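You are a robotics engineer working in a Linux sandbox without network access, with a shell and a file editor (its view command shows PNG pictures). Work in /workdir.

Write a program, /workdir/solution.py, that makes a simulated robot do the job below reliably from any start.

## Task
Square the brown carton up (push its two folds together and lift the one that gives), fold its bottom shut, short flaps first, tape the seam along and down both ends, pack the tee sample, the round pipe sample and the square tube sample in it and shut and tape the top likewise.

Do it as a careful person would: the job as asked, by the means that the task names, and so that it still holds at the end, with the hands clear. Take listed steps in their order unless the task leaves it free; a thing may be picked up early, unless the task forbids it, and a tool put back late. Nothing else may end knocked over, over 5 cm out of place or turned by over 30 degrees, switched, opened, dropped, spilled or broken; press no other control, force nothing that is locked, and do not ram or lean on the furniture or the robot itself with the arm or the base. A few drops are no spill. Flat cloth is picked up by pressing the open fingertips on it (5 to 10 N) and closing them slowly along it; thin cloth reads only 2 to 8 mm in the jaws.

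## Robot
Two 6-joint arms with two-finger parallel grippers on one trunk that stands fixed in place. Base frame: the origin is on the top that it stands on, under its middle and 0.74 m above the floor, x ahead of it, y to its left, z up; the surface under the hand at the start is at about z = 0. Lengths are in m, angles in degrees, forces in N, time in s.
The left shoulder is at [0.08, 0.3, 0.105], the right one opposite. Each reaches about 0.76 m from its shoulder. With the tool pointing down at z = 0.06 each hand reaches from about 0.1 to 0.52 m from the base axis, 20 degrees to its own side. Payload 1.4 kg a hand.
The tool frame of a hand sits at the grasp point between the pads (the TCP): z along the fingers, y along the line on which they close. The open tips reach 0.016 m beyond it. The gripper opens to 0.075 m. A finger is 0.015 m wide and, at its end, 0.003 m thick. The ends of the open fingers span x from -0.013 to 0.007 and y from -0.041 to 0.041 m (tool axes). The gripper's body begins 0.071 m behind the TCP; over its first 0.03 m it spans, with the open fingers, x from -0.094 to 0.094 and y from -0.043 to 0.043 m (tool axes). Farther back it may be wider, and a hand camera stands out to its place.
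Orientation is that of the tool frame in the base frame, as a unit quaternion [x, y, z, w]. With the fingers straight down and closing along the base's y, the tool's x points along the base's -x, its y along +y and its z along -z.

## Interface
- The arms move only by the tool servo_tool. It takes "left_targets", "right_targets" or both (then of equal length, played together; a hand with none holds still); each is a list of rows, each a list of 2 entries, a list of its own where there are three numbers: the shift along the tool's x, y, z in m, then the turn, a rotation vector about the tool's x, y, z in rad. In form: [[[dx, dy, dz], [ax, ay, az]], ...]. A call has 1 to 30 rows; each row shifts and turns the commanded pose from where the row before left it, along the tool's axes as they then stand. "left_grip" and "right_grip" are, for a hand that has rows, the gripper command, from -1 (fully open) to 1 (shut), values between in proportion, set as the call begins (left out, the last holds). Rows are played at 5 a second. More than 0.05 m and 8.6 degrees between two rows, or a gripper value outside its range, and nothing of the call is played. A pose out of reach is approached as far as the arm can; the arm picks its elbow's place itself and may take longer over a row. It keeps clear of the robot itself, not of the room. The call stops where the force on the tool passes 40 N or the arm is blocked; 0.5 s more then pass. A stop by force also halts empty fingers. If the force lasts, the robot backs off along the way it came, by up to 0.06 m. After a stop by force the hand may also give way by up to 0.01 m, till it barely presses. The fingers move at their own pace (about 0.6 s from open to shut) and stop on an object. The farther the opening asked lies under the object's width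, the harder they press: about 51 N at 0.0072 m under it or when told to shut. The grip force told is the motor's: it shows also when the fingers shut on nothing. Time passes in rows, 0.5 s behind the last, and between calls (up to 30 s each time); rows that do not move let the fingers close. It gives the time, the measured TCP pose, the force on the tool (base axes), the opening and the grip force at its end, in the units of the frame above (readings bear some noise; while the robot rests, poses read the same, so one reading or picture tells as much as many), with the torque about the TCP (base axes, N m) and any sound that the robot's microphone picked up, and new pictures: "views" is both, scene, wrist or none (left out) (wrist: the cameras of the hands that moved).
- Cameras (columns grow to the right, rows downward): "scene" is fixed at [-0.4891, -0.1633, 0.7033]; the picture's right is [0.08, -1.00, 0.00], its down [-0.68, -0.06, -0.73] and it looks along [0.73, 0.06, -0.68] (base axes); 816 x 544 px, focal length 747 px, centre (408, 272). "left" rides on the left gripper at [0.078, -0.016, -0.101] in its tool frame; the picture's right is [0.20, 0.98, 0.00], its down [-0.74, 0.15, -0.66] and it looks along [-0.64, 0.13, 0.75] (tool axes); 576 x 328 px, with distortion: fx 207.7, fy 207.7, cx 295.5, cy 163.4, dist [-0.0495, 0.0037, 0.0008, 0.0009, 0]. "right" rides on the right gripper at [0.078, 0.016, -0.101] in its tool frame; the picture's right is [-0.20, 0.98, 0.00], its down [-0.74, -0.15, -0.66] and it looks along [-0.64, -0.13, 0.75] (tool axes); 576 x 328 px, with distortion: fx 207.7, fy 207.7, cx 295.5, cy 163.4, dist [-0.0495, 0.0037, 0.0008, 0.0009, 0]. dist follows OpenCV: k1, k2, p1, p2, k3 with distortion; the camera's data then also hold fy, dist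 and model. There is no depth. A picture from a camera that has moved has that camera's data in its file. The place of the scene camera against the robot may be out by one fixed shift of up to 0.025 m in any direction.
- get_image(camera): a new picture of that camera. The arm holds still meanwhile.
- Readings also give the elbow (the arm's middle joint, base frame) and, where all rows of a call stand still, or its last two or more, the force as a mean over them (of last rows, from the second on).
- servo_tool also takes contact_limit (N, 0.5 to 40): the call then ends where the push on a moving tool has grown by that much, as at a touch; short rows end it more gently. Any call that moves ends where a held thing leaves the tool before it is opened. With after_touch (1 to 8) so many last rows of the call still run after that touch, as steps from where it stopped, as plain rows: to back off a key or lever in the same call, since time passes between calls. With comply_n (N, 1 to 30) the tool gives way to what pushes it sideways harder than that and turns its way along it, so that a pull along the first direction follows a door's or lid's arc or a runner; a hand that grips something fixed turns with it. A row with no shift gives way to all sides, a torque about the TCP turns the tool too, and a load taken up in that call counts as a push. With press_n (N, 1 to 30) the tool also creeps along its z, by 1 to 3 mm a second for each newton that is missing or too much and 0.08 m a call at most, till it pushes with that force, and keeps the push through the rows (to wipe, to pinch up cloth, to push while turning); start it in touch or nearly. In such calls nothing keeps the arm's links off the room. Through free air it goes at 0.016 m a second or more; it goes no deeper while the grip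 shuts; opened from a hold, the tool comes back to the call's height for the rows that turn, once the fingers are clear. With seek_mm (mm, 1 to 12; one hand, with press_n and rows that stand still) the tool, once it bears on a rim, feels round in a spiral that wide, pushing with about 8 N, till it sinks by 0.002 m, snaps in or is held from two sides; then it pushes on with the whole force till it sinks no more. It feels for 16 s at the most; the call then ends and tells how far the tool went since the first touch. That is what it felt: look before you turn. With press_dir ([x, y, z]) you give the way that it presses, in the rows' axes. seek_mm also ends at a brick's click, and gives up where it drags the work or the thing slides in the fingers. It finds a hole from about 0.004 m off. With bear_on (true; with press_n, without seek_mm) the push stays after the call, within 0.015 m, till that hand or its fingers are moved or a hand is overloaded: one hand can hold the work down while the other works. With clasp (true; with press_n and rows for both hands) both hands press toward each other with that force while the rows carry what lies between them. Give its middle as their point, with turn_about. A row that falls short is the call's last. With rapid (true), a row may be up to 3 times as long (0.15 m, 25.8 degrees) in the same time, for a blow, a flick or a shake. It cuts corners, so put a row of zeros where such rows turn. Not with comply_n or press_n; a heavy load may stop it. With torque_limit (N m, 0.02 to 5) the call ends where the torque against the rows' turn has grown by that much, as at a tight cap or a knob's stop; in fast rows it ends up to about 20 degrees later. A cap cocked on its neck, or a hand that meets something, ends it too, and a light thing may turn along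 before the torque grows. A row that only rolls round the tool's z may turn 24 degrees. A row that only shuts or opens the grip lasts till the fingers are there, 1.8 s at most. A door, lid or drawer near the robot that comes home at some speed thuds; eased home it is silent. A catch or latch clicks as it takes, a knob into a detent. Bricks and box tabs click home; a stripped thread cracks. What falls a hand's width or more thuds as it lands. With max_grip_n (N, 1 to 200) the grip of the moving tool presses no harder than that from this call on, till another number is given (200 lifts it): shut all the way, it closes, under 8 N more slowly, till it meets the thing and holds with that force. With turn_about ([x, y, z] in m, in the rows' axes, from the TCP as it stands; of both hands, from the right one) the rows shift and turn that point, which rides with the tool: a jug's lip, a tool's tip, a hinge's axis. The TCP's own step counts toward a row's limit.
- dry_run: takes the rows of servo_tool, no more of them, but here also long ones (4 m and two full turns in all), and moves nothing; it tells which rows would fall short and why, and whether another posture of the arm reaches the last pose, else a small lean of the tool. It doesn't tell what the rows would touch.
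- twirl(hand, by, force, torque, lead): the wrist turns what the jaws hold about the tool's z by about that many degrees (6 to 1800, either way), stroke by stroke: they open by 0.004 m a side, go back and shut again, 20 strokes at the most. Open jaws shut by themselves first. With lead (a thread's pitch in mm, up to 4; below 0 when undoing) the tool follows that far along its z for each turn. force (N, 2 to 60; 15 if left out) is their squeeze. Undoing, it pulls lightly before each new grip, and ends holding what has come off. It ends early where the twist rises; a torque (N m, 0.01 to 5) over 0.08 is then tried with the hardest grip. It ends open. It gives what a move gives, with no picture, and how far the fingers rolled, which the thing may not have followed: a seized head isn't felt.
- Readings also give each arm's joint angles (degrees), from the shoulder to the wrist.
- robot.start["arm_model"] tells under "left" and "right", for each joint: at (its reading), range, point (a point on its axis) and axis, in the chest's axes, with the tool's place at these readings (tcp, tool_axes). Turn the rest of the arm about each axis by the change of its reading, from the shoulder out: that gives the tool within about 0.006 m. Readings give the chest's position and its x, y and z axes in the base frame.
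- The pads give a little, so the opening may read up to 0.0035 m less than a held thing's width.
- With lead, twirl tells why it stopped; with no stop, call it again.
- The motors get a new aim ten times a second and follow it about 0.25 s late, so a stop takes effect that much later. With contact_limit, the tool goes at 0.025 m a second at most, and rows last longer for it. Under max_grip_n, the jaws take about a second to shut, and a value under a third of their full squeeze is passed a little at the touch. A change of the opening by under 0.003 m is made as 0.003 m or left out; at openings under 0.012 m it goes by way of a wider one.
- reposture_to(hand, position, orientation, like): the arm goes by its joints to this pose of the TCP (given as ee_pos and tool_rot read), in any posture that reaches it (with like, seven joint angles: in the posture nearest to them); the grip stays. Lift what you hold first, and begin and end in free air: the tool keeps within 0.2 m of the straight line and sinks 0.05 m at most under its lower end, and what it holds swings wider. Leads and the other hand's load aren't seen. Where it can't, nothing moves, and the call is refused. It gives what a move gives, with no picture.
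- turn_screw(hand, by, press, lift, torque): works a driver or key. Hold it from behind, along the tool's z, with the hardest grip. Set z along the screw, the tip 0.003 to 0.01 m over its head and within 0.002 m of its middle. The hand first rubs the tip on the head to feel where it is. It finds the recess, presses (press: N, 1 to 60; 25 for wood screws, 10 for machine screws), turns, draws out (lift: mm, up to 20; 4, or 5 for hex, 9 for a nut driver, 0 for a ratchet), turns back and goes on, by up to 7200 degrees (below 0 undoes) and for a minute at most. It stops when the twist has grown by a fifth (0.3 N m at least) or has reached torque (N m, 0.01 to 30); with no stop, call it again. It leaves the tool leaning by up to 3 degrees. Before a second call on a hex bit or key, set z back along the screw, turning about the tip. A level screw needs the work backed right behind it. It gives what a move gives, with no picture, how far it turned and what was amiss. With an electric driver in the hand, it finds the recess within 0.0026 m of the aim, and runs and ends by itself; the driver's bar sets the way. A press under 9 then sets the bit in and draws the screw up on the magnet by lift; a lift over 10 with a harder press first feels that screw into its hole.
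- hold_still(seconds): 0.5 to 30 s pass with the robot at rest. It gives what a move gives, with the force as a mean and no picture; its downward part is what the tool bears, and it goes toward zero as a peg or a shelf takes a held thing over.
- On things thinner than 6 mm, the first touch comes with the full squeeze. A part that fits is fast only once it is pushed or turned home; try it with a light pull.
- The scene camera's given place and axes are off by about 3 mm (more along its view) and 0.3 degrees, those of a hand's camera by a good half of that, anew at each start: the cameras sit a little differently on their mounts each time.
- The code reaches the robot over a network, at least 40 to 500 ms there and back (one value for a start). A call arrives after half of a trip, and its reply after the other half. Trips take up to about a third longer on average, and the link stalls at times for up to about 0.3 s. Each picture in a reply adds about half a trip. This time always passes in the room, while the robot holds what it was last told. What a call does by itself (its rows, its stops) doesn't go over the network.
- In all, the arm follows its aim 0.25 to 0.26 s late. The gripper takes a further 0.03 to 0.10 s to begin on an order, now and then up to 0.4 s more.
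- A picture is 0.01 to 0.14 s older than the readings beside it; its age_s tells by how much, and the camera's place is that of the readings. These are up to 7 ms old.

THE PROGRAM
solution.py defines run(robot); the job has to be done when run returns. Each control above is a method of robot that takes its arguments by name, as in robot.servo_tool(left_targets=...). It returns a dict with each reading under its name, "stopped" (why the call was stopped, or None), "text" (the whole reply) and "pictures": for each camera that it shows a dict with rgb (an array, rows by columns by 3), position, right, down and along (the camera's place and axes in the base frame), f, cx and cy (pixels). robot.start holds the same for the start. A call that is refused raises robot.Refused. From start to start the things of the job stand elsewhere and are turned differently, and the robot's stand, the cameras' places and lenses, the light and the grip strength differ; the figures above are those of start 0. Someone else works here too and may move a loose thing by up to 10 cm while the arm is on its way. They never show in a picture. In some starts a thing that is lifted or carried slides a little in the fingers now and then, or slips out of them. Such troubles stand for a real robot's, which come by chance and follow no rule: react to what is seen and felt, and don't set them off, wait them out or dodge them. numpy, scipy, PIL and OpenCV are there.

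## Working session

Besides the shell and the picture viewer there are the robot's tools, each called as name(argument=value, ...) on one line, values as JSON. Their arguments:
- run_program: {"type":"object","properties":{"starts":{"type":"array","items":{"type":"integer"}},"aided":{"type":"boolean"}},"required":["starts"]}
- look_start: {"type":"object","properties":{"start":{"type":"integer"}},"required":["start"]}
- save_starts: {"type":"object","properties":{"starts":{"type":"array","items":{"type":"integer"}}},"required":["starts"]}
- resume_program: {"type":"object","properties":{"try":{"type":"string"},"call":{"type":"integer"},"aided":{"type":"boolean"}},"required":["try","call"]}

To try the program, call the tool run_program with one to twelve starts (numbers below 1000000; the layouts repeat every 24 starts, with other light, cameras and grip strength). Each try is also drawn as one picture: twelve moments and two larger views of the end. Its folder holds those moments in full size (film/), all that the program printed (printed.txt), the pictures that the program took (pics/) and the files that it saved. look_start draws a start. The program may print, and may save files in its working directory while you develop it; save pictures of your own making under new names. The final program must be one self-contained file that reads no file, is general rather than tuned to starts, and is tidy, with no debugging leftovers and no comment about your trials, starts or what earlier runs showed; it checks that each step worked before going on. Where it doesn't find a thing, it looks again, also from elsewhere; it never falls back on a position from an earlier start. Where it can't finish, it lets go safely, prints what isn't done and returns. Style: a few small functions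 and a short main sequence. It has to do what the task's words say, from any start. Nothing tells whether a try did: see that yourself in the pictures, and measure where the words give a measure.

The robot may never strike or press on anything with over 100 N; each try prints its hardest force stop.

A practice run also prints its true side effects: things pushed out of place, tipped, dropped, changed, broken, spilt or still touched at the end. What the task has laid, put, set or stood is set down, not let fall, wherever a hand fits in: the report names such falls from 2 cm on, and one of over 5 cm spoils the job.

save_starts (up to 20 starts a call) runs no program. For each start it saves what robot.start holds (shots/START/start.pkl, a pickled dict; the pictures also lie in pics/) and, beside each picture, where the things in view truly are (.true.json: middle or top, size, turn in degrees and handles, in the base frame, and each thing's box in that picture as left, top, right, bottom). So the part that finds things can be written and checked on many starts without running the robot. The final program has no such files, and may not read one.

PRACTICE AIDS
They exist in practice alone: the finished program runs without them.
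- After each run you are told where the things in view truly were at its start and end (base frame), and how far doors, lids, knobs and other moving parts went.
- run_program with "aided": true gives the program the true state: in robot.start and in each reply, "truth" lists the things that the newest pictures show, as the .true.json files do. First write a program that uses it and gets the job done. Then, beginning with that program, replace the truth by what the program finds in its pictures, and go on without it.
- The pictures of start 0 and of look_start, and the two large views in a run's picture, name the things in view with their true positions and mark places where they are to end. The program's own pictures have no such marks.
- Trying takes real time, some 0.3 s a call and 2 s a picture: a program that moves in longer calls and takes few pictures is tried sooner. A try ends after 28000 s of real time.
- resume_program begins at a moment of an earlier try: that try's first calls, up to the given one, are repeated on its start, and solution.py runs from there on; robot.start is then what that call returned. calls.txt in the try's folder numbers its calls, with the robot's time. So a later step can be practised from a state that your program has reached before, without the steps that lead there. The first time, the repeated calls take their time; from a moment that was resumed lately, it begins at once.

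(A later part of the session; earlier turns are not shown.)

```bash
cd /workdir && cat src/e_survey.py && cat mk.sh && cat dev/harness.py && cat dev/mm.sh && cat dev/firstq.py && cat /tmp/fl.py
```

```text
# ---------------------------------------------------------------- getting to know the bench

CELLS = grid(np.arange(-.2, 1, .005), np.arange(-1, .6, .005), [0]).reshape(-1, 240, 3)


class Job(Bot):
    """The robot together with what it knows of the things."""

    def __init__(self, robot):
        super().__init__(robot)
        self.leaflet, self.gun = Leaflet(.45, -.05, -60), Gun(.35, -.4, 0)
        self.carton, self.samples = Carton(.2, -.1, -70, 2, 0, 0, 0, 0), {}
        self.first, self.held = self.joints(L), None     # held: a thing and its pose in the right hand
        self.bare = np.zeros(CELLS.shape[:2], bool)      # the cells that were seen as bare bench


def glance(b, h, target, slant=.6, distance=.3, roll=0):
    """A picture of the target, from above and from the arm's own side."""
    b.peer(h, target, unit((target - BASE[h]) * (1, 1, 0)) * slant - Z, distance, roll)
    return b.look(h)


def chart(b, views):
    """Notes where the bench is bare, and takes its far edge behind the leaflet for a wall."""
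    b.align(views)
    blue = np.max([v.at(np.subtract(*v.logs(1)[::-2]), v.pixels(CELLS)) * ~v.hidden(CELLS) for v in views], 0)
    b.bare = blue > .19
    broad = cv2.morphologyEx(np.uint8(blue > .28), cv2.MORPH_OPEN, np.ones((9, 9))) > 0
    if broad.sum() > 400:
        normals = rz(b.leaflet.x[2] + np.arange(-25, 26))[:, :, 1]
        far = np.percentile(CELLS[broad] @ normals.T, 99.8, axis=0)
        i = np.argmin(far - normals @ b.leaflet.pose[:3, 3])
        P, r, _, _ = b.balls(L, b.joints(L))
        reached = np.r_[P @ normals[i] + r + .002, b.balls(L, b.first)[0] @ normals[i]].max()
        hull = ConvexHull(CELLS[broad, :2]).equations
        b.bench = solid(T(), np.c_[hull[:, :2], 0 * hull[:, 2]], -hull[:, 2])
        b.solids['wall'] = [solid(T(), [-normals[i]], [-max(far[i] - .037, reached)])]


def covered(view, things):
    """The pixels in which these things stand."""
    image = np.zeros(view.colour.shape, np.uint8)
    for thing in things:
        for shape, M in zip(thing.shapes, thing.poses(thing.x)):
            corners = cv2.convexHull(np.int32(view.pixels(xf(M, shape.points))))
            cv2.polylines(cv2.fillConvexPoly(image, corners, 1), [corners], True, 1, 7)
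    return image > 0


def small_things(b, views):
    """Places where something as large as a sample stands on the open bench and belongs to nothing known."""
    P = CELLS + Z * .018
    seen = np.array([~v.hidden(P) & ~v.at(covered(v, (b.leaflet, b.gun, b.carton)), v.pixels(P), True) for v in views])
    full = seen & [v.at(v.colour, v.pixels(P)) != BENCH for v in views]
    known = outside(CELLS[..., None, :] + Z * .002, .008, b.obstacles(['clutter', 'others', 'wall'])) < 0
    known |= np.min(list(off_stand(CELLS, .05).values()), 0) < 0
    known |= outside(CELLS[..., None, :], -.025, b.solids['wall']) < 0
    ring = np.float32(abs(norm(grid(*[np.arange(-14, 15)] * 2), axis=1) - 12.5) < 2).reshape(29, 29)
    rough = cv2.filter2D(np.float32(~b.bare & ~known), -1, ring / ring.sum())
    score = cv2.blur(np.float32(full.sum(0) / (seen.sum(0) + .5) * ~known), (7, 7)) - 2 * rough
    score[known | (outside(CELLS[..., None, :], 0, [b.bench]) > -.03) | (norm(CELLS - BASE[R], axis=-1) > .9)] = 0
    score[cv2.blur(np.float32(b.bare), (9, 9)) > .97] = 0
    places = []
    while score.max() > .3 and len(places) < 10:
        places.append(CELLS.reshape(-1, 3)[score.argmax()])
        score[norm(CELLS - places[-1], axis=-1) < .065] = 0
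    return places


def identify(b, p, views):
    """Each kind of sample fitted to the thing at p, in the three views that show it from nearest."""
    views = sorted(views, key=lambda view: norm(view.pose[:3, 3] - p) + view.hidden(p[None] + Z * .018)[0])[:3]
    kinds = [kind(*p[:2], 0) for kind in (Tee, Pipe, Tube)]
    for kind in kinds:
        kind.share, kind.x, _, _ = seek(b, kind, views, (.04, .04, 90), .006)
    return kinds


def match(fits):
    """The three samples that fit best, each at a place of its own."""
    choices = [trio for trio in product(*zip(*fits))
               if all(norm(s.x[:2] - t.x[:2]) > .035 for s, t in combinations(trio, 2))]
    return max(choices, key=lambda trio: sum(sample.share for sample in trio), default=[])


def find_samples(b, views):
    """Looks closely at each small thing on the bench, till the three samples are known."""
    def sure(least):
        return sum(sample.share > least for sample in match(fits)) == 3

    tried, fits = [], []
    for spot in ((.6, -.25), (.45, -.55), (.65, -.45), (.35, -.15), (.25, -.6)):
        with suppress(Blocked):
            views = views + glance(b, R, V(*spot, 0), .5)
        chart(b, views)
        for p in small_things(b, views):
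            if not sure(.62) and all(norm(p - q) > .03 for q in tried):
                tried.append(p)
                with suppress(Blocked):
                    views = views + glance(b, R, p + Z * .02, .5, .22)
                fits.append(identify(b, p, views))
        if sure(.55):
            break
    for sample in match(fits):
        if sample.share > .45:
            b.samples[sample.name] = sample
            note(b, sample)
    b.solids['others'] = [box(T(p), (-.03, -.03, 0), (.03, .03, .03)) for p in small_things(b, views)
                          if outside(p[None] + Z * .002, .05, b.obstacles(['clutter'])) > 0]


def find_leaflet(b, views):
    """Searches the bench part by part for the leaflet."""
    guesses = [Leaflet(x, y, -60) for x in (.33, .57) for y in (-.35, -.2, -.05, .1, .25)]
    fits = [seek(b, guess, views, (.15, .09, 90), .03) for guess in guesses]
    b.leaflet.x = max(fits, key=lambda fit: merit(b, b.leaflet, views, fit))[1]
    if not find(b, [b.leaflet], views, (.02, .02, 4), .03, .2):
        raise Trouble('the leaflet is not to be seen')


def survey(b):
    """Finds the things, and from their pictures learns how far the robot's readings are off."""
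    b.solids, b.samples, views = {}, {}, b.look('scene', R, L)
    find_leaflet(b, views)
    chart(b, views)
    b.solids.update(clutter=[solid(T(), [Z], [.06])], leaflet=Thing.solids(b.leaflet, b.leaflet.x))
    for h in BASE:
        b.travel(h, fk(h, np.r_[b.joints(h)[0], -22, 88, 75, 0, 0]))
    b.solids['clutter'] += [(N, d + .015) for N, d in b.leaflet.solids(b.leaflet.x)]
    views += glance(b, L, V(.2, 0, 0)) + glance(b, R, V(.3, -.25, 0), .2) + b.look('scene')
    find(b, [b.carton], views, (.3, .35, 90), .1)
    find(b, [b.leaflet], views, (.1, .1, 20), .03)
    middle = xf(b.carton.pose, X * .075)
    for slant, roll in ((.8, -70), (.5, 70)):
        views += glance(b, L, middle, slant, .3, roll) + glance(b, R, middle + X * .08, slant - .3, .3, roll)
    views += glance(b, R, V(.4, -.5, 0))
    b.correct(0 * DOUBT, b.prior)                        # the close views tell more than the far ones did
    if not find(b, [b.carton], views[6:], (.3, .35, 90), .04, .7):
        raise Trouble('the carton is not to be seen')
    find(b, [b.carton], views[3:6], (.02, .02, 4), .03, .7)
    find(b, [b.gun], views, (.35, .4, 180))
    find(b, [b.leaflet], views[3:], (.1, .1, 20))
    find_samples(b, views)
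    del b.solids['clutter']
    missing = {kind.name for kind in (Carton, Gun, Tee, Pipe, Tube)} - set(b.solids)
    if missing:
        raise Trouble('not found: ' + ', '.join(sorted(missing)))
#!/bin/bash
# mk.sh [-r RUN MARK] files...   (RUN = prefix of run dirs; states of all its starts are embedded)
cd /workdir; cat src/[a-y]_*.py dev/harness.py > solution.py
if [ "$1" = -r ]; then python3 - "$2" "$3" >> solution.py <<'P'
import sys,glob,pickle,zlib,base64
o=[]
for d in sorted(x for p in sys.argv[1].split(',') for x in glob.glob('/workdir/runs/'+p+'*')):
    s=pickle.load(open(d+'/log.pkl','rb'))['marks'].get(sys.argv[2])
    if s: o.append(base64.b64encode(zlib.compress(pickle.dumps(s))));print(d.split('/')[-1],'call',s['n'],file=sys.stderr)
print('STATES=%r'%o)
P
shift 3; fi
cat "$@" >> solution.py; python3 -c "import ast;ast.parse(open('/workdir/solution.py').read())"

# ---- development harness (not part of the final program)
import pickle,time,base64,zlib,traceback
np.set_printoptions(precision=4,suppress=True,linewidth=200)
def I(v): return '('+','.join(str(int(round(x))) for x in v)+')'
MM=V(1000,1000,1)
def pack_(o):
    if isinstance(o,Thing): return ('THING',type(o).__name__,{k:pack_(v) for k,v in o.__dict__.items() if k not in('shapes',)})
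    if isinstance(o,dict): return {k:pack_(v) for k,v in o.items()}
    if isinstance(o,list): return [pack_(v) for v in o]
    if isinstance(o,tuple) and o and isinstance(o[0],Thing): return [pack_(v) for v in o]
    return o
def unpack(o):
    if isinstance(o,tuple) and len(o)==3 and isinstance(o[0],str) and o[0]=='THING': t=globals()[o[1]].__new__(globals()[o[1]]);t.__dict__.update(unpack(o[2]));return t
    if isinstance(o,dict): return {k:unpack(v) for k,v in o.items()}
    if isinstance(o,list): return [unpack(v) for v in o]
    return o
class Dev(Job):
    done=0
    @property
    def last(s): return LAST
    def oops(s,e):
        print('TROUBLE',f'#{s.n}',e,[f'{f.name}:{f.lineno}' for f in traceback.extract_tb(e.__traceback__)][1:-1]);s._oops=getattr(s,'_oops',0)+1
        if s._oops>OOPS: raise KeyError('enough')
    def __init__(s,robot,state=None):
        Job.__init__(s,robot);s.n=0;s.truth={};s._log=[];s._views=[];s._marks={}
        if state and state['bias'][L].ndim==1: state['bias']={h:np.zeros((2,6)) for h in BASE}
        if state: state.pop('r',0);state.pop('seen',0);s.__dict__.update(unpack(state));BASE.update({h:BUILT[h]+s.fix[SLOT[h]+6:][:3] for h in BASE})
        if s.held: s.held=(s.samples.get(s.held[0].name,s.gun),s.held[1])
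        s.note(s.now)
    def note(s,r):
        if 'truth' not in r and 'time' not in r: return
        s._seen={t['name']:t for t in r.get('truth',[]) or []};s.truth.update(s._seen)
    def snap(s):
        d=pack_({k:v for k,v in s.__dict__.items() if k not in('robot','now') and not k.startswith('_')})
        d['seen']=s._seen;d['r']={k:v for k,v in s.now.items() if k not in('pictures','truth','text')};return pickle.loads(pickle.dumps(d))
    def mark(s,name): s._marks[name]=s.snap();print(f'== {name} @{s.n} t{s.now["time"]:.0f}',carton_state(s))
    def call(s,control,**a):
        if s.now['time']>TCAP: raise KeyError('enough time')
        r=Job.call(s,control,**a);s.n+=1;s.note(r)
        msg=[l for l in r.get('text','').split('\n') if 'out of reach' in l or 'stopped' in l or 'sound' in l or ('heard' in l and 'rip' not in l and 'snap' not in l)]
        if control=='dry_run' and ('short by' in r['text'] or not hasattr(s,'_dry')): s._dry=1;print('   dry',r['text'][:200].replace('\n',' '));msg=0
        if msg: print(f'   >>#{s.n}',[l[:40]+'..'+l[-110:] if len(l)>160 else l for l in msg])
        s._log.append(pickle.loads(pickle.dumps(dict(n=s.n,seen=s._seen,r={k:v for k,v in s.now.items() if k not in('pictures','truth','text')},goal=s.goal,fix=s.fix,push=s.push,sent=s.sent,side=s.side,bias=s.bias))));return r
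    def view(s,name,picture):
        v=Job.view(s,name,picture);v.n=s.n
        if SAVE: s._views.append((s.n,name,dict(picture,rgb=cv2.imencode('.png',picture['rgb'])[1]),dict(s.snap(),bare=0,inland=0)))
        return v
    def play(s,paths,grips=(),**o):
        for h,p in paths.items():
            q,m=ik(h,p)
            if m.min()<0: print('! reach',h,I(q[m.argmin()]),round(m.min(),1),int(m.argmin()),len(p))
            keep=s.load[h];s.load[h]=keep[:0];c=s.room(h,q,skip=[k for k in s.solids if k not in('leaflet','wall')]+['arm'],tips=.05).min();s.load[h]=keep
            if c<-.005: print(f'! room #{s.n}',h,round(c,3))
        Job.play(s,paths,grips)
    def force(s,h): return np.array(s.now.get(h+'_mean force',s.now[h+'_wrist_force']))
    def say(s,tag,*hs):
        print(f'#{s.n} {tag}',*[f'|{h[0]} p{I(s.pose(h)[:3,3]*1000)} e{I((s.pose(h)-s.goal[h])[:3,3]*1000)} a{I(deg(rotvec(s.pose(h)[:3,:3]@s.goal[h][:3,:3].T)))} F{I(s.force(h))} g{s.gap(h)*1000:.0f}' for h in hs],carton_state(s))
    def gunsay(s,Q,a,roller):
        o='';t=s._seen.get('red tape gun');M=cpose(s) if s._seen and 'MOCK' not in globals() else None
        if t and M is not None:
            n=M[:3,2]*np.sign(M[:3,2]@Q[:3,1]);c,h=[(V(*p)-M[:3,3])@n for p in(t['centre'],t['handles'][0])];o=f'Y{(c+1.57*(c-h))*1000:.0f} lean{deg((h-c)/.092):.0f} d{I(Q[:3,:3].T@(t["centre"]-xf(s.pose(R)@s.held[1],Z*.029))*1000)} C{I(xf(inv(Q),M[:3,3])[:2]*1000)}{wrap(yaw_of(M)-yaw_of(Q),180):.0f}'
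        snd=[l for l in s.now.get('text','').split('\n') if l.startswith('heard')]
        print(f'#{s.n}',I(V(*a)*(1000,1000,1,1,1)),'ro',I(xf(inv(Q)@s.pose(R),roller)*1000),'F',I(Q[:3,:3].T@s.force(R)),o,*[l[7:] for l in snd])
SAVE=True;LAST=99;OOPS=5;TCAP=3500
def part(b,n): return b._seen.get(('brown carton '+n).strip())
def W(b):
    for k in('left','right','back'):
        t=part(b,k+' wall')
        if t: return 180-t['now'] if k=='back' else t['now']
    return 90
def cpose(b):
    """true pose of the carton: origin mid of the walls, x to the right wall, y to the top, z to the back wall"""
    w=rad(W(b));s=V(np.cos(w),0,np.sin(w));n=V(s[2],0,-s[0])
    Q={'left wall':(V(-.11,0,0)-n*.002,n),'right wall':(V(.11,0,0)+n*.002,-n),'back wall':(s*.075+V(0,0,.002),V(0,0,-1)),'':(-s*.075-V(0,0,.002),V(0,0,1))};P={k:v[0] for k,v in Q.items()}
    for w,(p,n) in Q.items():
        w=w.split(' ')[0] or 'front'
        for e,k in(('top',1),('bottom',-1)):
            t=part(b,f'{w} {e} flap')
            if t: a=rad(t['now']);P[f'{w} {e} flap']=p+n*.0375*np.sin(a)+V(0,k*((.0465 if w in('left','right') else .0505)+.0375*np.cos(a)),0)
    K=[k for k in P if part(b,k)]
    if len(K)<3: return None
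    A=np.array([P[k] for k in K],float);B=np.array([part(b,k)['centre'] for k in K])
    r=Rotation.align_vectors(B-B.mean(0),A-A.mean(0))[0].as_matrix();return T(B.mean(0)-r@A.mean(0),r)
def carton_state(b):
    if 'MOCK' in globals() or not b._seen: return ''
    g=lambda n:(f"{part(b,n)['now']:.0f}" if part(b,n) else '?');o=f'W{W(b):.1f}'
    for e in('bottom','top'):
        f='/'.join(g(f'{w} {e} flap') for w in('left','right','front','back'))
        if f.strip('-0?/'): o+=' '+e[0].upper()+f
    M=cpose(b)
    if M is not None: o+=f" C{I(M[:3,3]*1000)}{I(Rotation.from_matrix(M[:3,:3]).as_euler('ZYX',degrees=True))}"
    return o
def true_x(b,t):
    if t.name=='carton':
        M=cpose(b)
        if M is None: return None
        w=W(b) if (M[2,2]>.7 or M[2,1]>.7) else 180-W(b)
        p=M[:3,3]-(0 if t.height else M[:3,0]*.075*np.cos(rad(w)));return V(*p[:2],yaw_of(M),w)
    k=[v for n,v in b._seen.items() if t.name in n and not t.name=='carton']
    return V(*k[0]['centre'][:2],k[0].get('yaw',0)) if k else None
_find=find
def find(b,ts,views,*a,**k):
    t0=time.time();ok=t=_find(b,ts,views,*a,**k)
    if not ok: print(f'#{b.n} NOT FOUND {ts[0].name} {len(views)}v');return ok
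    x=true_x(b,t)
    if VERB: print(f'#{b.n} find {t.name} {len(views)}v {t.share:.2f} {I(t.x*np.r_[MM,[1]*(len(t.x)-3)]) if t.name=="carton" else I(t.x*MM)}',f'g{ts.index(t)}'*(len(ts)>1),'' if x is None else f'err {I((t.x[:2]-x[:2])*1000)}{I(wrap(t.x[2:len(x)]-x[2:],180))}')
    return ok
VERB=True
def run(robot):
    st=None
    if 'STATES' in globals():
        S=[pickle.loads(zlib.decompress(base64.b64decode(x))) for x in STATES];st=min(S,key=lambda s:abs(s['r']['time']-robot.start['time'])+norm(np.subtract(s['r']['right_ee_pos'],robot.start['right_ee_pos'])))
    b=Dev(robot,st)
    try: job(b)
    except Trouble as e: print('TROUBLE',e,[f'{f.name}:{f.lineno}' for f in traceback.extract_tb(e.__traceback__)][1:-1])
    except Exception as e: print('ENOUGH' if 'enough' in str(e) else traceback.format_exc())
    b.mark('end');pickle.dump({'log':b._log,'views':b._views,'marks':b._marks},open('log.pkl','wb'));print('\n'+' '*2500)
_identify=identify
def identify(b,p,views):
    k=_identify(b,p,views);print('#ID',I(p*1000),*[f'{t.share:.2f}' for t in k],I(max(k,key=lambda t:t.share).x*MM));return k
#!/bin/bash
# mm.sh A B [grep]: two mock processes
cd /workdir; (OMP_NUM_THREADS=1 python3 dev/mock.py $1 v > /tmp/m1.txt 2>&1 &  OMP_NUM_THREADS=1 python3 dev/mock.py $2 v > /tmp/m2.txt 2>&1; wait); cat /tmp/m1.txt /tmp/m2.txt | grep -v "^  #[0-9]\|^  ==" | grep -E "${3:-.}" | sed 's/ sample//; s/square //; s/round //; s/tape //; s/^  //' | cut -c1-170 | awk '/^START/{printf "\n%s:",$0;next}{printf " %s;",$0}'; echo
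exec(open('/workdir/dev/lib.py').read())
if len(sys.argv)>3: exec(open(sys.argv[3]).read())
class Rob:
    Refused=KeyError
    def __init__(s,st): s.start=st
    def get_image(s,camera): return s.start
S=sorted(int(x) for x in os.listdir('/workdir/shots') if x.isdigit())
k,n=int(sys.argv[1]),int(sys.argv[2]);o=[]
for s in S[k::n]:
    b=Job(Rob(start(s)));views=b.look('scene',R,L);t=truth(s).get('leaflet')
    if not t: print(s,'no truth');continue
    xt=V(*t['centre'][:2],t.get('yaw',0));t0=time.time()
    ok=first_leaflet(b,views) if 'first_leaflet' in globals() else find(b,[b.leaflet],views,(.3,.45,90),.03,.2)
    e=b.leaflet.x-xt;sh=getattr(b.leaflet,'share',0)
    good=ok and norm(e[:2])<.04 and abs(e[2])<8
    o.append(f'{sh:.2f}')
    if not good:
        b.align(views)
        print(s,s%24,'BAD',f'{sh:.2f}',I(e*(1000,1000,1)),'suit true/found',suit(views,b.leaflet.probes,np.array([flat(*xt),b.leaflet.pose])),'share at truth',round(locate(b,b.leaflet,views,xt,.03)[0],2),f'{time.time()-t0:.1f}s')
print(len(o),' '.join(sorted(o)))
def first_leaflet(b,views):
    find_leaflet(b,views);return True
```

```bash
cd /workdir && diff -r /tmp/src_099 src; cat src/b_see.py; cat /tmp/an2.py
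```

```text
diff -r /tmp/src_099/d_things.py src/d_things.py
47c47,49
<     name, contrast, parts = 'leaflet', .58, T([(0, -.0965, 0), (0, 0, 0)], rx(V(-26.8, 0)))
---
>     """Its face leans back over a foot, on props."""
>     name, contrast = 'leaflet', .58
>     parts = np.stack([T(Y * -.0965, rx(-26.8)), T(), T(axes=frame(X, Y))])
49c51,52
<               block((-.21, -.096, 0), (.21, .096, .001), PLAIN, .02)]
---
>               block((-.21, -.096, 0), (.21, .096, .001), PLAIN, .02),
>               Shape([(-.0965, 0), (.09, 0), (.016, .223)], -.125, .125, PLAIN, .02)]
186a190,195
> def merit(b, thing, views, fit):
>     """The share of outline that a fit meets. Where the outline is faint, the colours count as well."""
>     b.align(views)
>     return fit[0] + (1 - thing.contrast) / 3 * suit(views, thing.probes, flat(*fit[1][:3])[None])[0]
> 
> 
190c199
<         return outside(V(x, y, .003)[..., None, :], 0, taken) > 0
---
>         return outside(V(x, y, .003)[..., None, :], .008, taken) > 0
200,201c209,211
<     fits = fit, locate(b, thing, views, np.r_[x, thing.x[3:]], play)
<     return max(((share * vacant(*x[:2]), x, *rest) for share, x, *rest in fits), key=lambda fit: fit[0])
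---
>     fits = [(share * vacant(*x[:2]), x, *rest)
>             for share, x, *rest in (fit, locate(b, thing, views, np.r_[x, thing.x[3:]], play))]
>     return max(fits, key=lambda fit: merit(b, thing, views, fit))
212c222
<     if share < least * thing.contrast:
---
>     if share < least * thing.contrast ** (1 if norm(x[:2] - thing.x[:2]) < .03 else .5):
diff -r /tmp/src_099/e_survey.py src/e_survey.py
115c115
<     """Searches the bench part by part, and takes the fit that its outline and its colours bear out best."""
---
>     """Searches the bench part by part for the leaflet."""
117,119c117,118
<     fits = [seek(b, guess, views, (.15, .09, 90), .03)[:2] for guess in guesses]
<     b.align(views)
<     b.leaflet.x = max(fits, key=lambda fit: fit[0] + .08 * suit(views, Leaflet.probes, flat(*fit[1])[None])[0])[1]
---
>     fits = [seek(b, guess, views, (.15, .09, 90), .03) for guess in guesses]
>     b.leaflet.x = max(fits, key=lambda fit: merit(b, b.leaflet, views, fit))[1]
diff -r /tmp/src_099/f_handle.py src/f_handle.py
183c183,184
<     b.move(R, above, .012)
---
>     with suppress(Short):
>         b.move(R, above, .012)
226c227
<     (thing, hold), bare = b.held, unladen(b)
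---
>     (thing, hold), bare = b.held, unladen(b, carton=[(N, d + .008) for N, d in b.solids['carton']])
diff -r /tmp/src_099/j_bench.py src/j_bench.py
56,57c56,58
<         b.move(h, by_edge(h, start, *x[3:], off, swing), .01)
<         b.settle(h)
---
>         with suppress(Short):
>             b.move(h, by_edge(h, start, *x[3:], off, swing), .01)
>             b.settle(h)
68c69,70
<     b.move(h, b.goal[h] @ T(Z * -.04), .01)
---
>     with suppress(Short):
>         b.move(h, b.goal[h] @ T(Z * -.04), .01)
209c211
<     return thing.home is not None and (V(*dist(thing.pose, flat(*thing.home))) > (.035, 26)).any()
---
>     return thing.home is not None and (V(*dist(thing.pose, flat(*thing.home))) > (.032, 24)).any()

# ---------------------------------------------------------------- seeing

BENCH, CARD, ORANGE, RED, GREEN, PLAIN = range(6)

# How far the readings may be off: for each arm its joints, its foot and its camera, then the scene camera's pose.
DOUBT = V(*[.6, .7, 1.1, 3, 2.2, 3, .002, .002, .005, .002, .002, .003] * 2, .013, .013, .013, .3, .3, .3)
SLOT = {L: 0, R: 12, 'scene': 24}


class View:
    """A picture, sorted into colours, with what of the robot stands in it."""

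    def __init__(self, name, picture, hand=None, joints=None):
        self.name, self.lens, self.hand, self.joints = name, picture, hand, joints
        axes = np.stack([picture[k] for k in ('right', 'down', 'along')], 1)
        self.read = self.pose = T(picture['position'], Rotation.from_matrix(axes).as_matrix())
        self.rgb = np.float32(picture['rgb'])
        self.robot, self.screens = np.full(self.rgb.shape[:2], 9, np.float32), []

    def logs(self, blur):
        return np.log(cv2.GaussianBlur(self.rgb, (0, 0), blur) + 6).transpose(2, 0, 1)

    def white_balance(self):
        """How much of the bench before the robot the picture shows, and gains that give it its usual blue."""
        P = grid(np.arange(.2, .55, .005), np.arange(-.5, .1, .005), [0])
        r, g, b = (self.at(channel, self.pixels(P[~self.hidden(P)])) for channel in self.logs(1.5))
        bench = (r - b < min(np.percentile(np.r_[r - b, 0], 15) + .15, -.15)) & (r - b > -.75)
        if not bench.any():
            return 0, np.ones(3)
        return bench.sum() / len(P), np.exp(V(-.2 - np.median((r - g)[bench]), 0, .17 - np.median((b - g)[bench])))

    def sort(self, gains):
        self.rgb *= gains
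        r, g, b = self.logs(.8)
        tests = (np.minimum(g - r, g - b) > .25, r - b < -.19, r - g > np.maximum(.35, 2.2 * (g - b)), r - b > .74,
                 r - b > .27)
        self.colour = np.select(tests, [GREEN, BENCH, RED, ORANGE, CARD], PLAIN).astype(np.uint8)

    def camera(self, fix):
        """Where the camera truly is, if the readings are off by fix."""
        own = fix[SLOT[self.name]:]
        if self.name == 'scene':
            return shift(self.read, own[:3]) @ T(axes=rot(rad(own[3:6])))
        hand = shift(fk(self.name, self.joints + own[:6]), BUILT[self.name] + own[6:9] - BASE[self.name])
        return hand @ inv(self.hand) @ self.read @ T(own[9:12])

    def mask(self, balls, gap):
        """Notes how far off the robot is in each pixel; a hand's own fingers count as 0."""
        eye, A = self.pose[:3, 3], rad(np.arange(0, 360, 30))
        for *centre, radius in sorted(balls.tolist(), key=lambda ball: -norm(ball[:3] - eye)):
            if xf(inv(self.pose), centre)[2] > radius:
                ring = xf(T(centre, frame(centre - eye, self.pose[:3, 0])), V(np.cos(A), np.sin(A), 0) * radius)
                cv2.fillConvexPoly(self.robot, np.int32(self.pixels(ring)), norm(centre - eye) - radius / 2)
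        for part in hand_hulls(gap) if self.name in BASE else ():
            corners = cv2.convexHull(np.int32(self.pixels(xf(self.hand, part), self.read)))
            cv2.polylines(cv2.fillConvexPoly(self.robot, corners, 0), [corners], True, 0, 9)

    def pixels(self, P, pose=None):
        P, lens = xf(inv(self.pose if pose is None else pose), P), self.lens
        x, y = np.moveaxis(np.clip(P[..., :2] / np.maximum(P[..., 2:], 1e-4), -2.2, 2.2), -1, 0)
        k1, k2, p1, p2, k3 = lens.get('dist', np.zeros(5))
        s = x * x + y * y
        k = 1 + s * (k1 + s * (k2 + s * k3))
        x, y = x * k + 2 * p1 * x * y + p2 * (s + 2 * x * x), y * k + p1 * (s + 2 * y * y) + 2 * p2 * x * y
        return np.stack([lens['f'] * x + lens['cx'] - .5, lens.get('fy', lens['f']) * y + lens['cy'] - .5], -1)

    def at(self, image, uv, beyond=0):
        u, v = np.moveaxis(np.int32(np.round(uv)), -1, 0)
        within = (u >= 0) & (u < image.shape[1]) & (v >= 0) & (v < image.shape[0])
        return np.where(within, image[v * within, u * within], beyond)

    def hidden(self, P):
        """Which points lie outside the picture, behind the robot or behind one of the solids that screen them."""
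        eye = self.pose[:3, 3]
        behind = [entry(*screen, eye, P - eye) < 1 for screen in self.screens]
        return np.any(behind + [self.at(self.robot, self.pixels(P)) < norm(P - eye, axis=-1)], 0)


def entry(normals, offsets, eye, rays):
    """After what part of their length the rays enter a solid."""
    room, slope = offsets - normals @ eye, rays @ normals.T + 1e-12
    enter = np.where(slope < 0, room / slope, 0).max(-1)
    return np.where(enter < np.where(slope > 0, room / slope, np.inf).min(-1), enter, np.inf)


def hand_hulls(gap):
    g = gap / 2
    finger = np.array([(.007, g, .016), (-.003, g + .003, .016), (.007, g + .008, -.008), (.007, g, -.07),
                       (.007, g + .028, -.05), (-.06, g + .028, -.055), (-.06, g, -.055), (-.06, g + .028, -.08)])
    return finger, finger * (1, -1, 1), grid((-.09, -.005), (-.044, .044), (-.068, -.11))


class Shape:
    """A prism of one colour, with points along its edges."""

    def __init__(self, outline, z0, z1, colour, step):
        A, self.colour = np.array(outline, float), colour
        B = np.roll(A, -1, 0)
        out = (B - A)[:, ::-1] * (1, -1) / norm(B - A, axis=1)[:, None]
        self.normals = np.vstack([np.c_[out, np.zeros(len(A))], Z, -Z])
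        self.offsets = np.r_[(out * A).sum(1), z1, -z0]
        edges = [(V(*a, z), V(*b, z)) for a, b in zip(A, B) for z in (z0, z1)] + [(V(*a, z0), V(*a, z1)) for a in A]
        marks = [(a + (b - a) * (i + .5) / n, unit(b - a))
                 for a, b in edges for n in [round(norm(b - a) / step + .1)] for i in range(n)]
        self.points, self.ways = np.swapaxes(marks, 0, 1)


def block(lo, hi, colour, step=.012):
    return Shape([lo[:2], (hi[0], lo[1]), hi[:2], (lo[0], hi[1])], lo[2], hi[2], colour, step)


def drum(x, y, radius, z0, z1, colour, sides=24):
    A = rad(np.arange(sides) * 360 / sides)
    return Shape(np.c_[x + radius * np.cos(A), y + radius * np.sin(A)], z0, z1, colour, 7 * radius / sides)


def marks(shapes, poses):
    return np.concatenate([xf(M, s.points) for s, M in zip(shapes, np.moveaxis(poses, -3, 0))], -2)


def cast(shapes, poses, eye, P):
    """Colour of the first shape on the way from the eye through each point (-1: none), and how far off it is."""
    depth = np.array([entry(*solid(M, s.normals, s.offsets), eye, P - eye) for s, M in zip(shapes, poses)])
    first = depth.min(0)
    return np.where(first < np.inf, V(*[s.colour for s in shapes])[depth.argmin(0)], -1), first


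def outline(view, shapes, poses):
    """The marks that lie on a visible border of colours: numbers, inner colours and outward ways in the picture."""
    P, eye = marks(shapes, poses), view.pose[:3, 3]
    ways = np.concatenate([s.ways @ M[:3, :3].T for s, M in zip(shapes, poses)])
    mine = np.concatenate([[s.colour] * len(s.points) for s in shapes])
    side = np.cross(P - eye, ways)
    side *= (norm(P - eye, axis=1) / view.lens['f'] / (norm(side, axis=1) + 1e-9))[:, None]
    colour, depth = cast(shapes, poses, eye, P + V(-3, -.2, .2, 3)[:, None, None] * side)
    same, here = colour == mine, abs(depth - 1) < .008 / norm(P - eye, axis=1)
    sign = (same[0] & same[1] & here[1] & ~same[2] & ~same[3]) * 1 - (same[3] & same[2] & here[2] & ~same[1] & ~same[0])
    keep = np.flatnonzero(sign)
    keep = keep[~view.hidden(P[keep])]
    uv = view.pixels(P[keep])
    along = view.pixels(P[keep] + ways[keep] * 1e-3) - uv
    out = along[:, ::-1] * (1, -1) / (norm(along, axis=1)[:, None] + 1e-9)
    out *= np.sign(((view.pixels(P[keep] + side[keep] * sign[keep, None]) - uv) * out).sum(1))[:, None]
    return keep, mine[keep], uv, out


def borders(view, uv, out, mine, reach):
    """How far along the outward ways the colours end, and where they clearly do."""
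    t = np.arange(-reach - 5, reach + 6)
    spots = uv[:, None] + t[:, None] * out[:, None]
    inside = (view.at(view.colour, spots, 99) == mine[:, None]) * 1.
    inside[view.at(view.robot, spots) == 0] = .5
    step = sum(np.roll(inside, k, 1) - np.roll(inside, -k, 1) for k in (1, 2, 3, 4))[:, 5:-5]
    i = (step - abs(t[5:-5]) / reach).argmax(1)
    spots = np.float32(uv[:, None] + (t[5 + i, None] + np.arange(-3, 4))[..., None] * out[:, None])
    rgb = cv2.remap(view.rgb, spots, None, cv2.INTER_LINEAR)
    rgb = rgb - .7 * rgb.mean(-1, keepdims=True)
    drop = (rgb[:, 0] - rgb[:, -1])[:, None]
    share = np.clip(((rgb - rgb[:, -1:]) * drop).sum(-1) / ((drop * drop).sum(-1) + 1), 0, 1)
    return t[5 + i] + share.sum(1) - 3.2, step.max(1) >= 3


def refine(views, shapes, place, x, spread, play):
    """Fits the numbers x, known to within their spread (a covariance), to the outlines in the views.

    place(x) gives the poses of the shapes and of the cameras; play is how far off the outlines may be at first.
    Gives x, its spread and the share of outline met."""
    prior, start, x = inv(spread), x, x.copy()
    for stage in np.geomspace(play, .0015, int(3 * np.log(play / .0015))):
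        poses, cameras = place(x)
        found = []
        for view, view.pose in zip(views, cameras):
            keep, mine, uv, out = outline(view, shapes, poses)
            if len(keep):
                reach = int(4 + stage * view.lens['f'] / norm(poses[0][:3, 3] - view.pose[:3, 3]))
                off, clear = borders(view, uv, out, mine, reach)
                found.append((view, keep, out, (uv * out).sum(1) + off, clear, reach))
        if not found:
            return start, spread, 0

        def misses(x):
            poses, cameras = place(x)
            P = marks(shapes, poses)
            return np.concatenate([(view.pixels(P[keep], cameras[views.index(view)]) * out).sum(1) - seen
                                   for view, keep, out, seen, _, _ in found])

        clear = np.concatenate([f[4] for f in found])
        width = np.concatenate([np.full(len(f[1]), f[5] / 2 - .8) for f in found])
        miss, steps = misses(x), np.sqrt(np.diag(spread)) * 1e-3
        J = np.array([(misses(x + d) - miss) / d.max() for d in np.diag(steps)]).T
        change = np.zeros(len(x))
        for _ in range(6):
            weight = clear / (1 + ((miss + J @ change) / width) ** 2) ** 2 / 4
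            known = J.T @ (J * weight[:, None]) + prior
            change = -np.linalg.solve(known, J.T @ (weight * miss) + prior @ (x - start))
        x += change
    return x, inv(known), (clear & (abs(miss + J @ change) < 2)).sum() / (len(miss) + 10)


def suit(views, probes, poses):
    """How well the colours in the views suit a thing at each of the poses. A probe is points and a score per colour."""
    total = np.zeros(len(poses))
    for view in views:
        for points, scores in probes:
            P = xf(poses, points)
            uv = view.pixels(P)
            free = view.at(view.robot, uv) > norm(P - view.pose[:3, 3], axis=-1)
            total += (V(*scores)[view.at(view.colour, uv)] * free).mean(1)
    return total
import pickle,numpy as np
np.set_printoptions(precision=2,suppress=True,linewidth=170)
o={**pickle.load(open('/tmp/fq0.pkl','rb')),**pickle.load(open('/tmp/fq1.pkl','rb'))}
def ev(name,f):
    for w in (0,1):
        bad=[];mg=[]
        for (s,ww),A in o.items():
            if ww==w:
                A=A[1:];m=f(A);i=m.argmax()
                if A[i,4]>.05: bad.append(s)
        print(name,'w',w,sorted(bad),end=' | ')
    print()
for a in (.03,.08,.14,.25): ev(f'suit{a}',lambda A:A[:,0]+a*A[:,2])
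for a in (0,.05,.1,.2):
  for c in (50,100,200): ev(f'n{c} suit{a}',lambda A:A[:,0]*(A[:,1]+10)/(A[:,1]+c)+a*A[:,2])
for s in (1,32,137,138):
    A=o[s,1];print(s);print(A[0]);print(A[1:][np.argsort(-A[1:,0]-.14*A[1:,2])[:3]])
```

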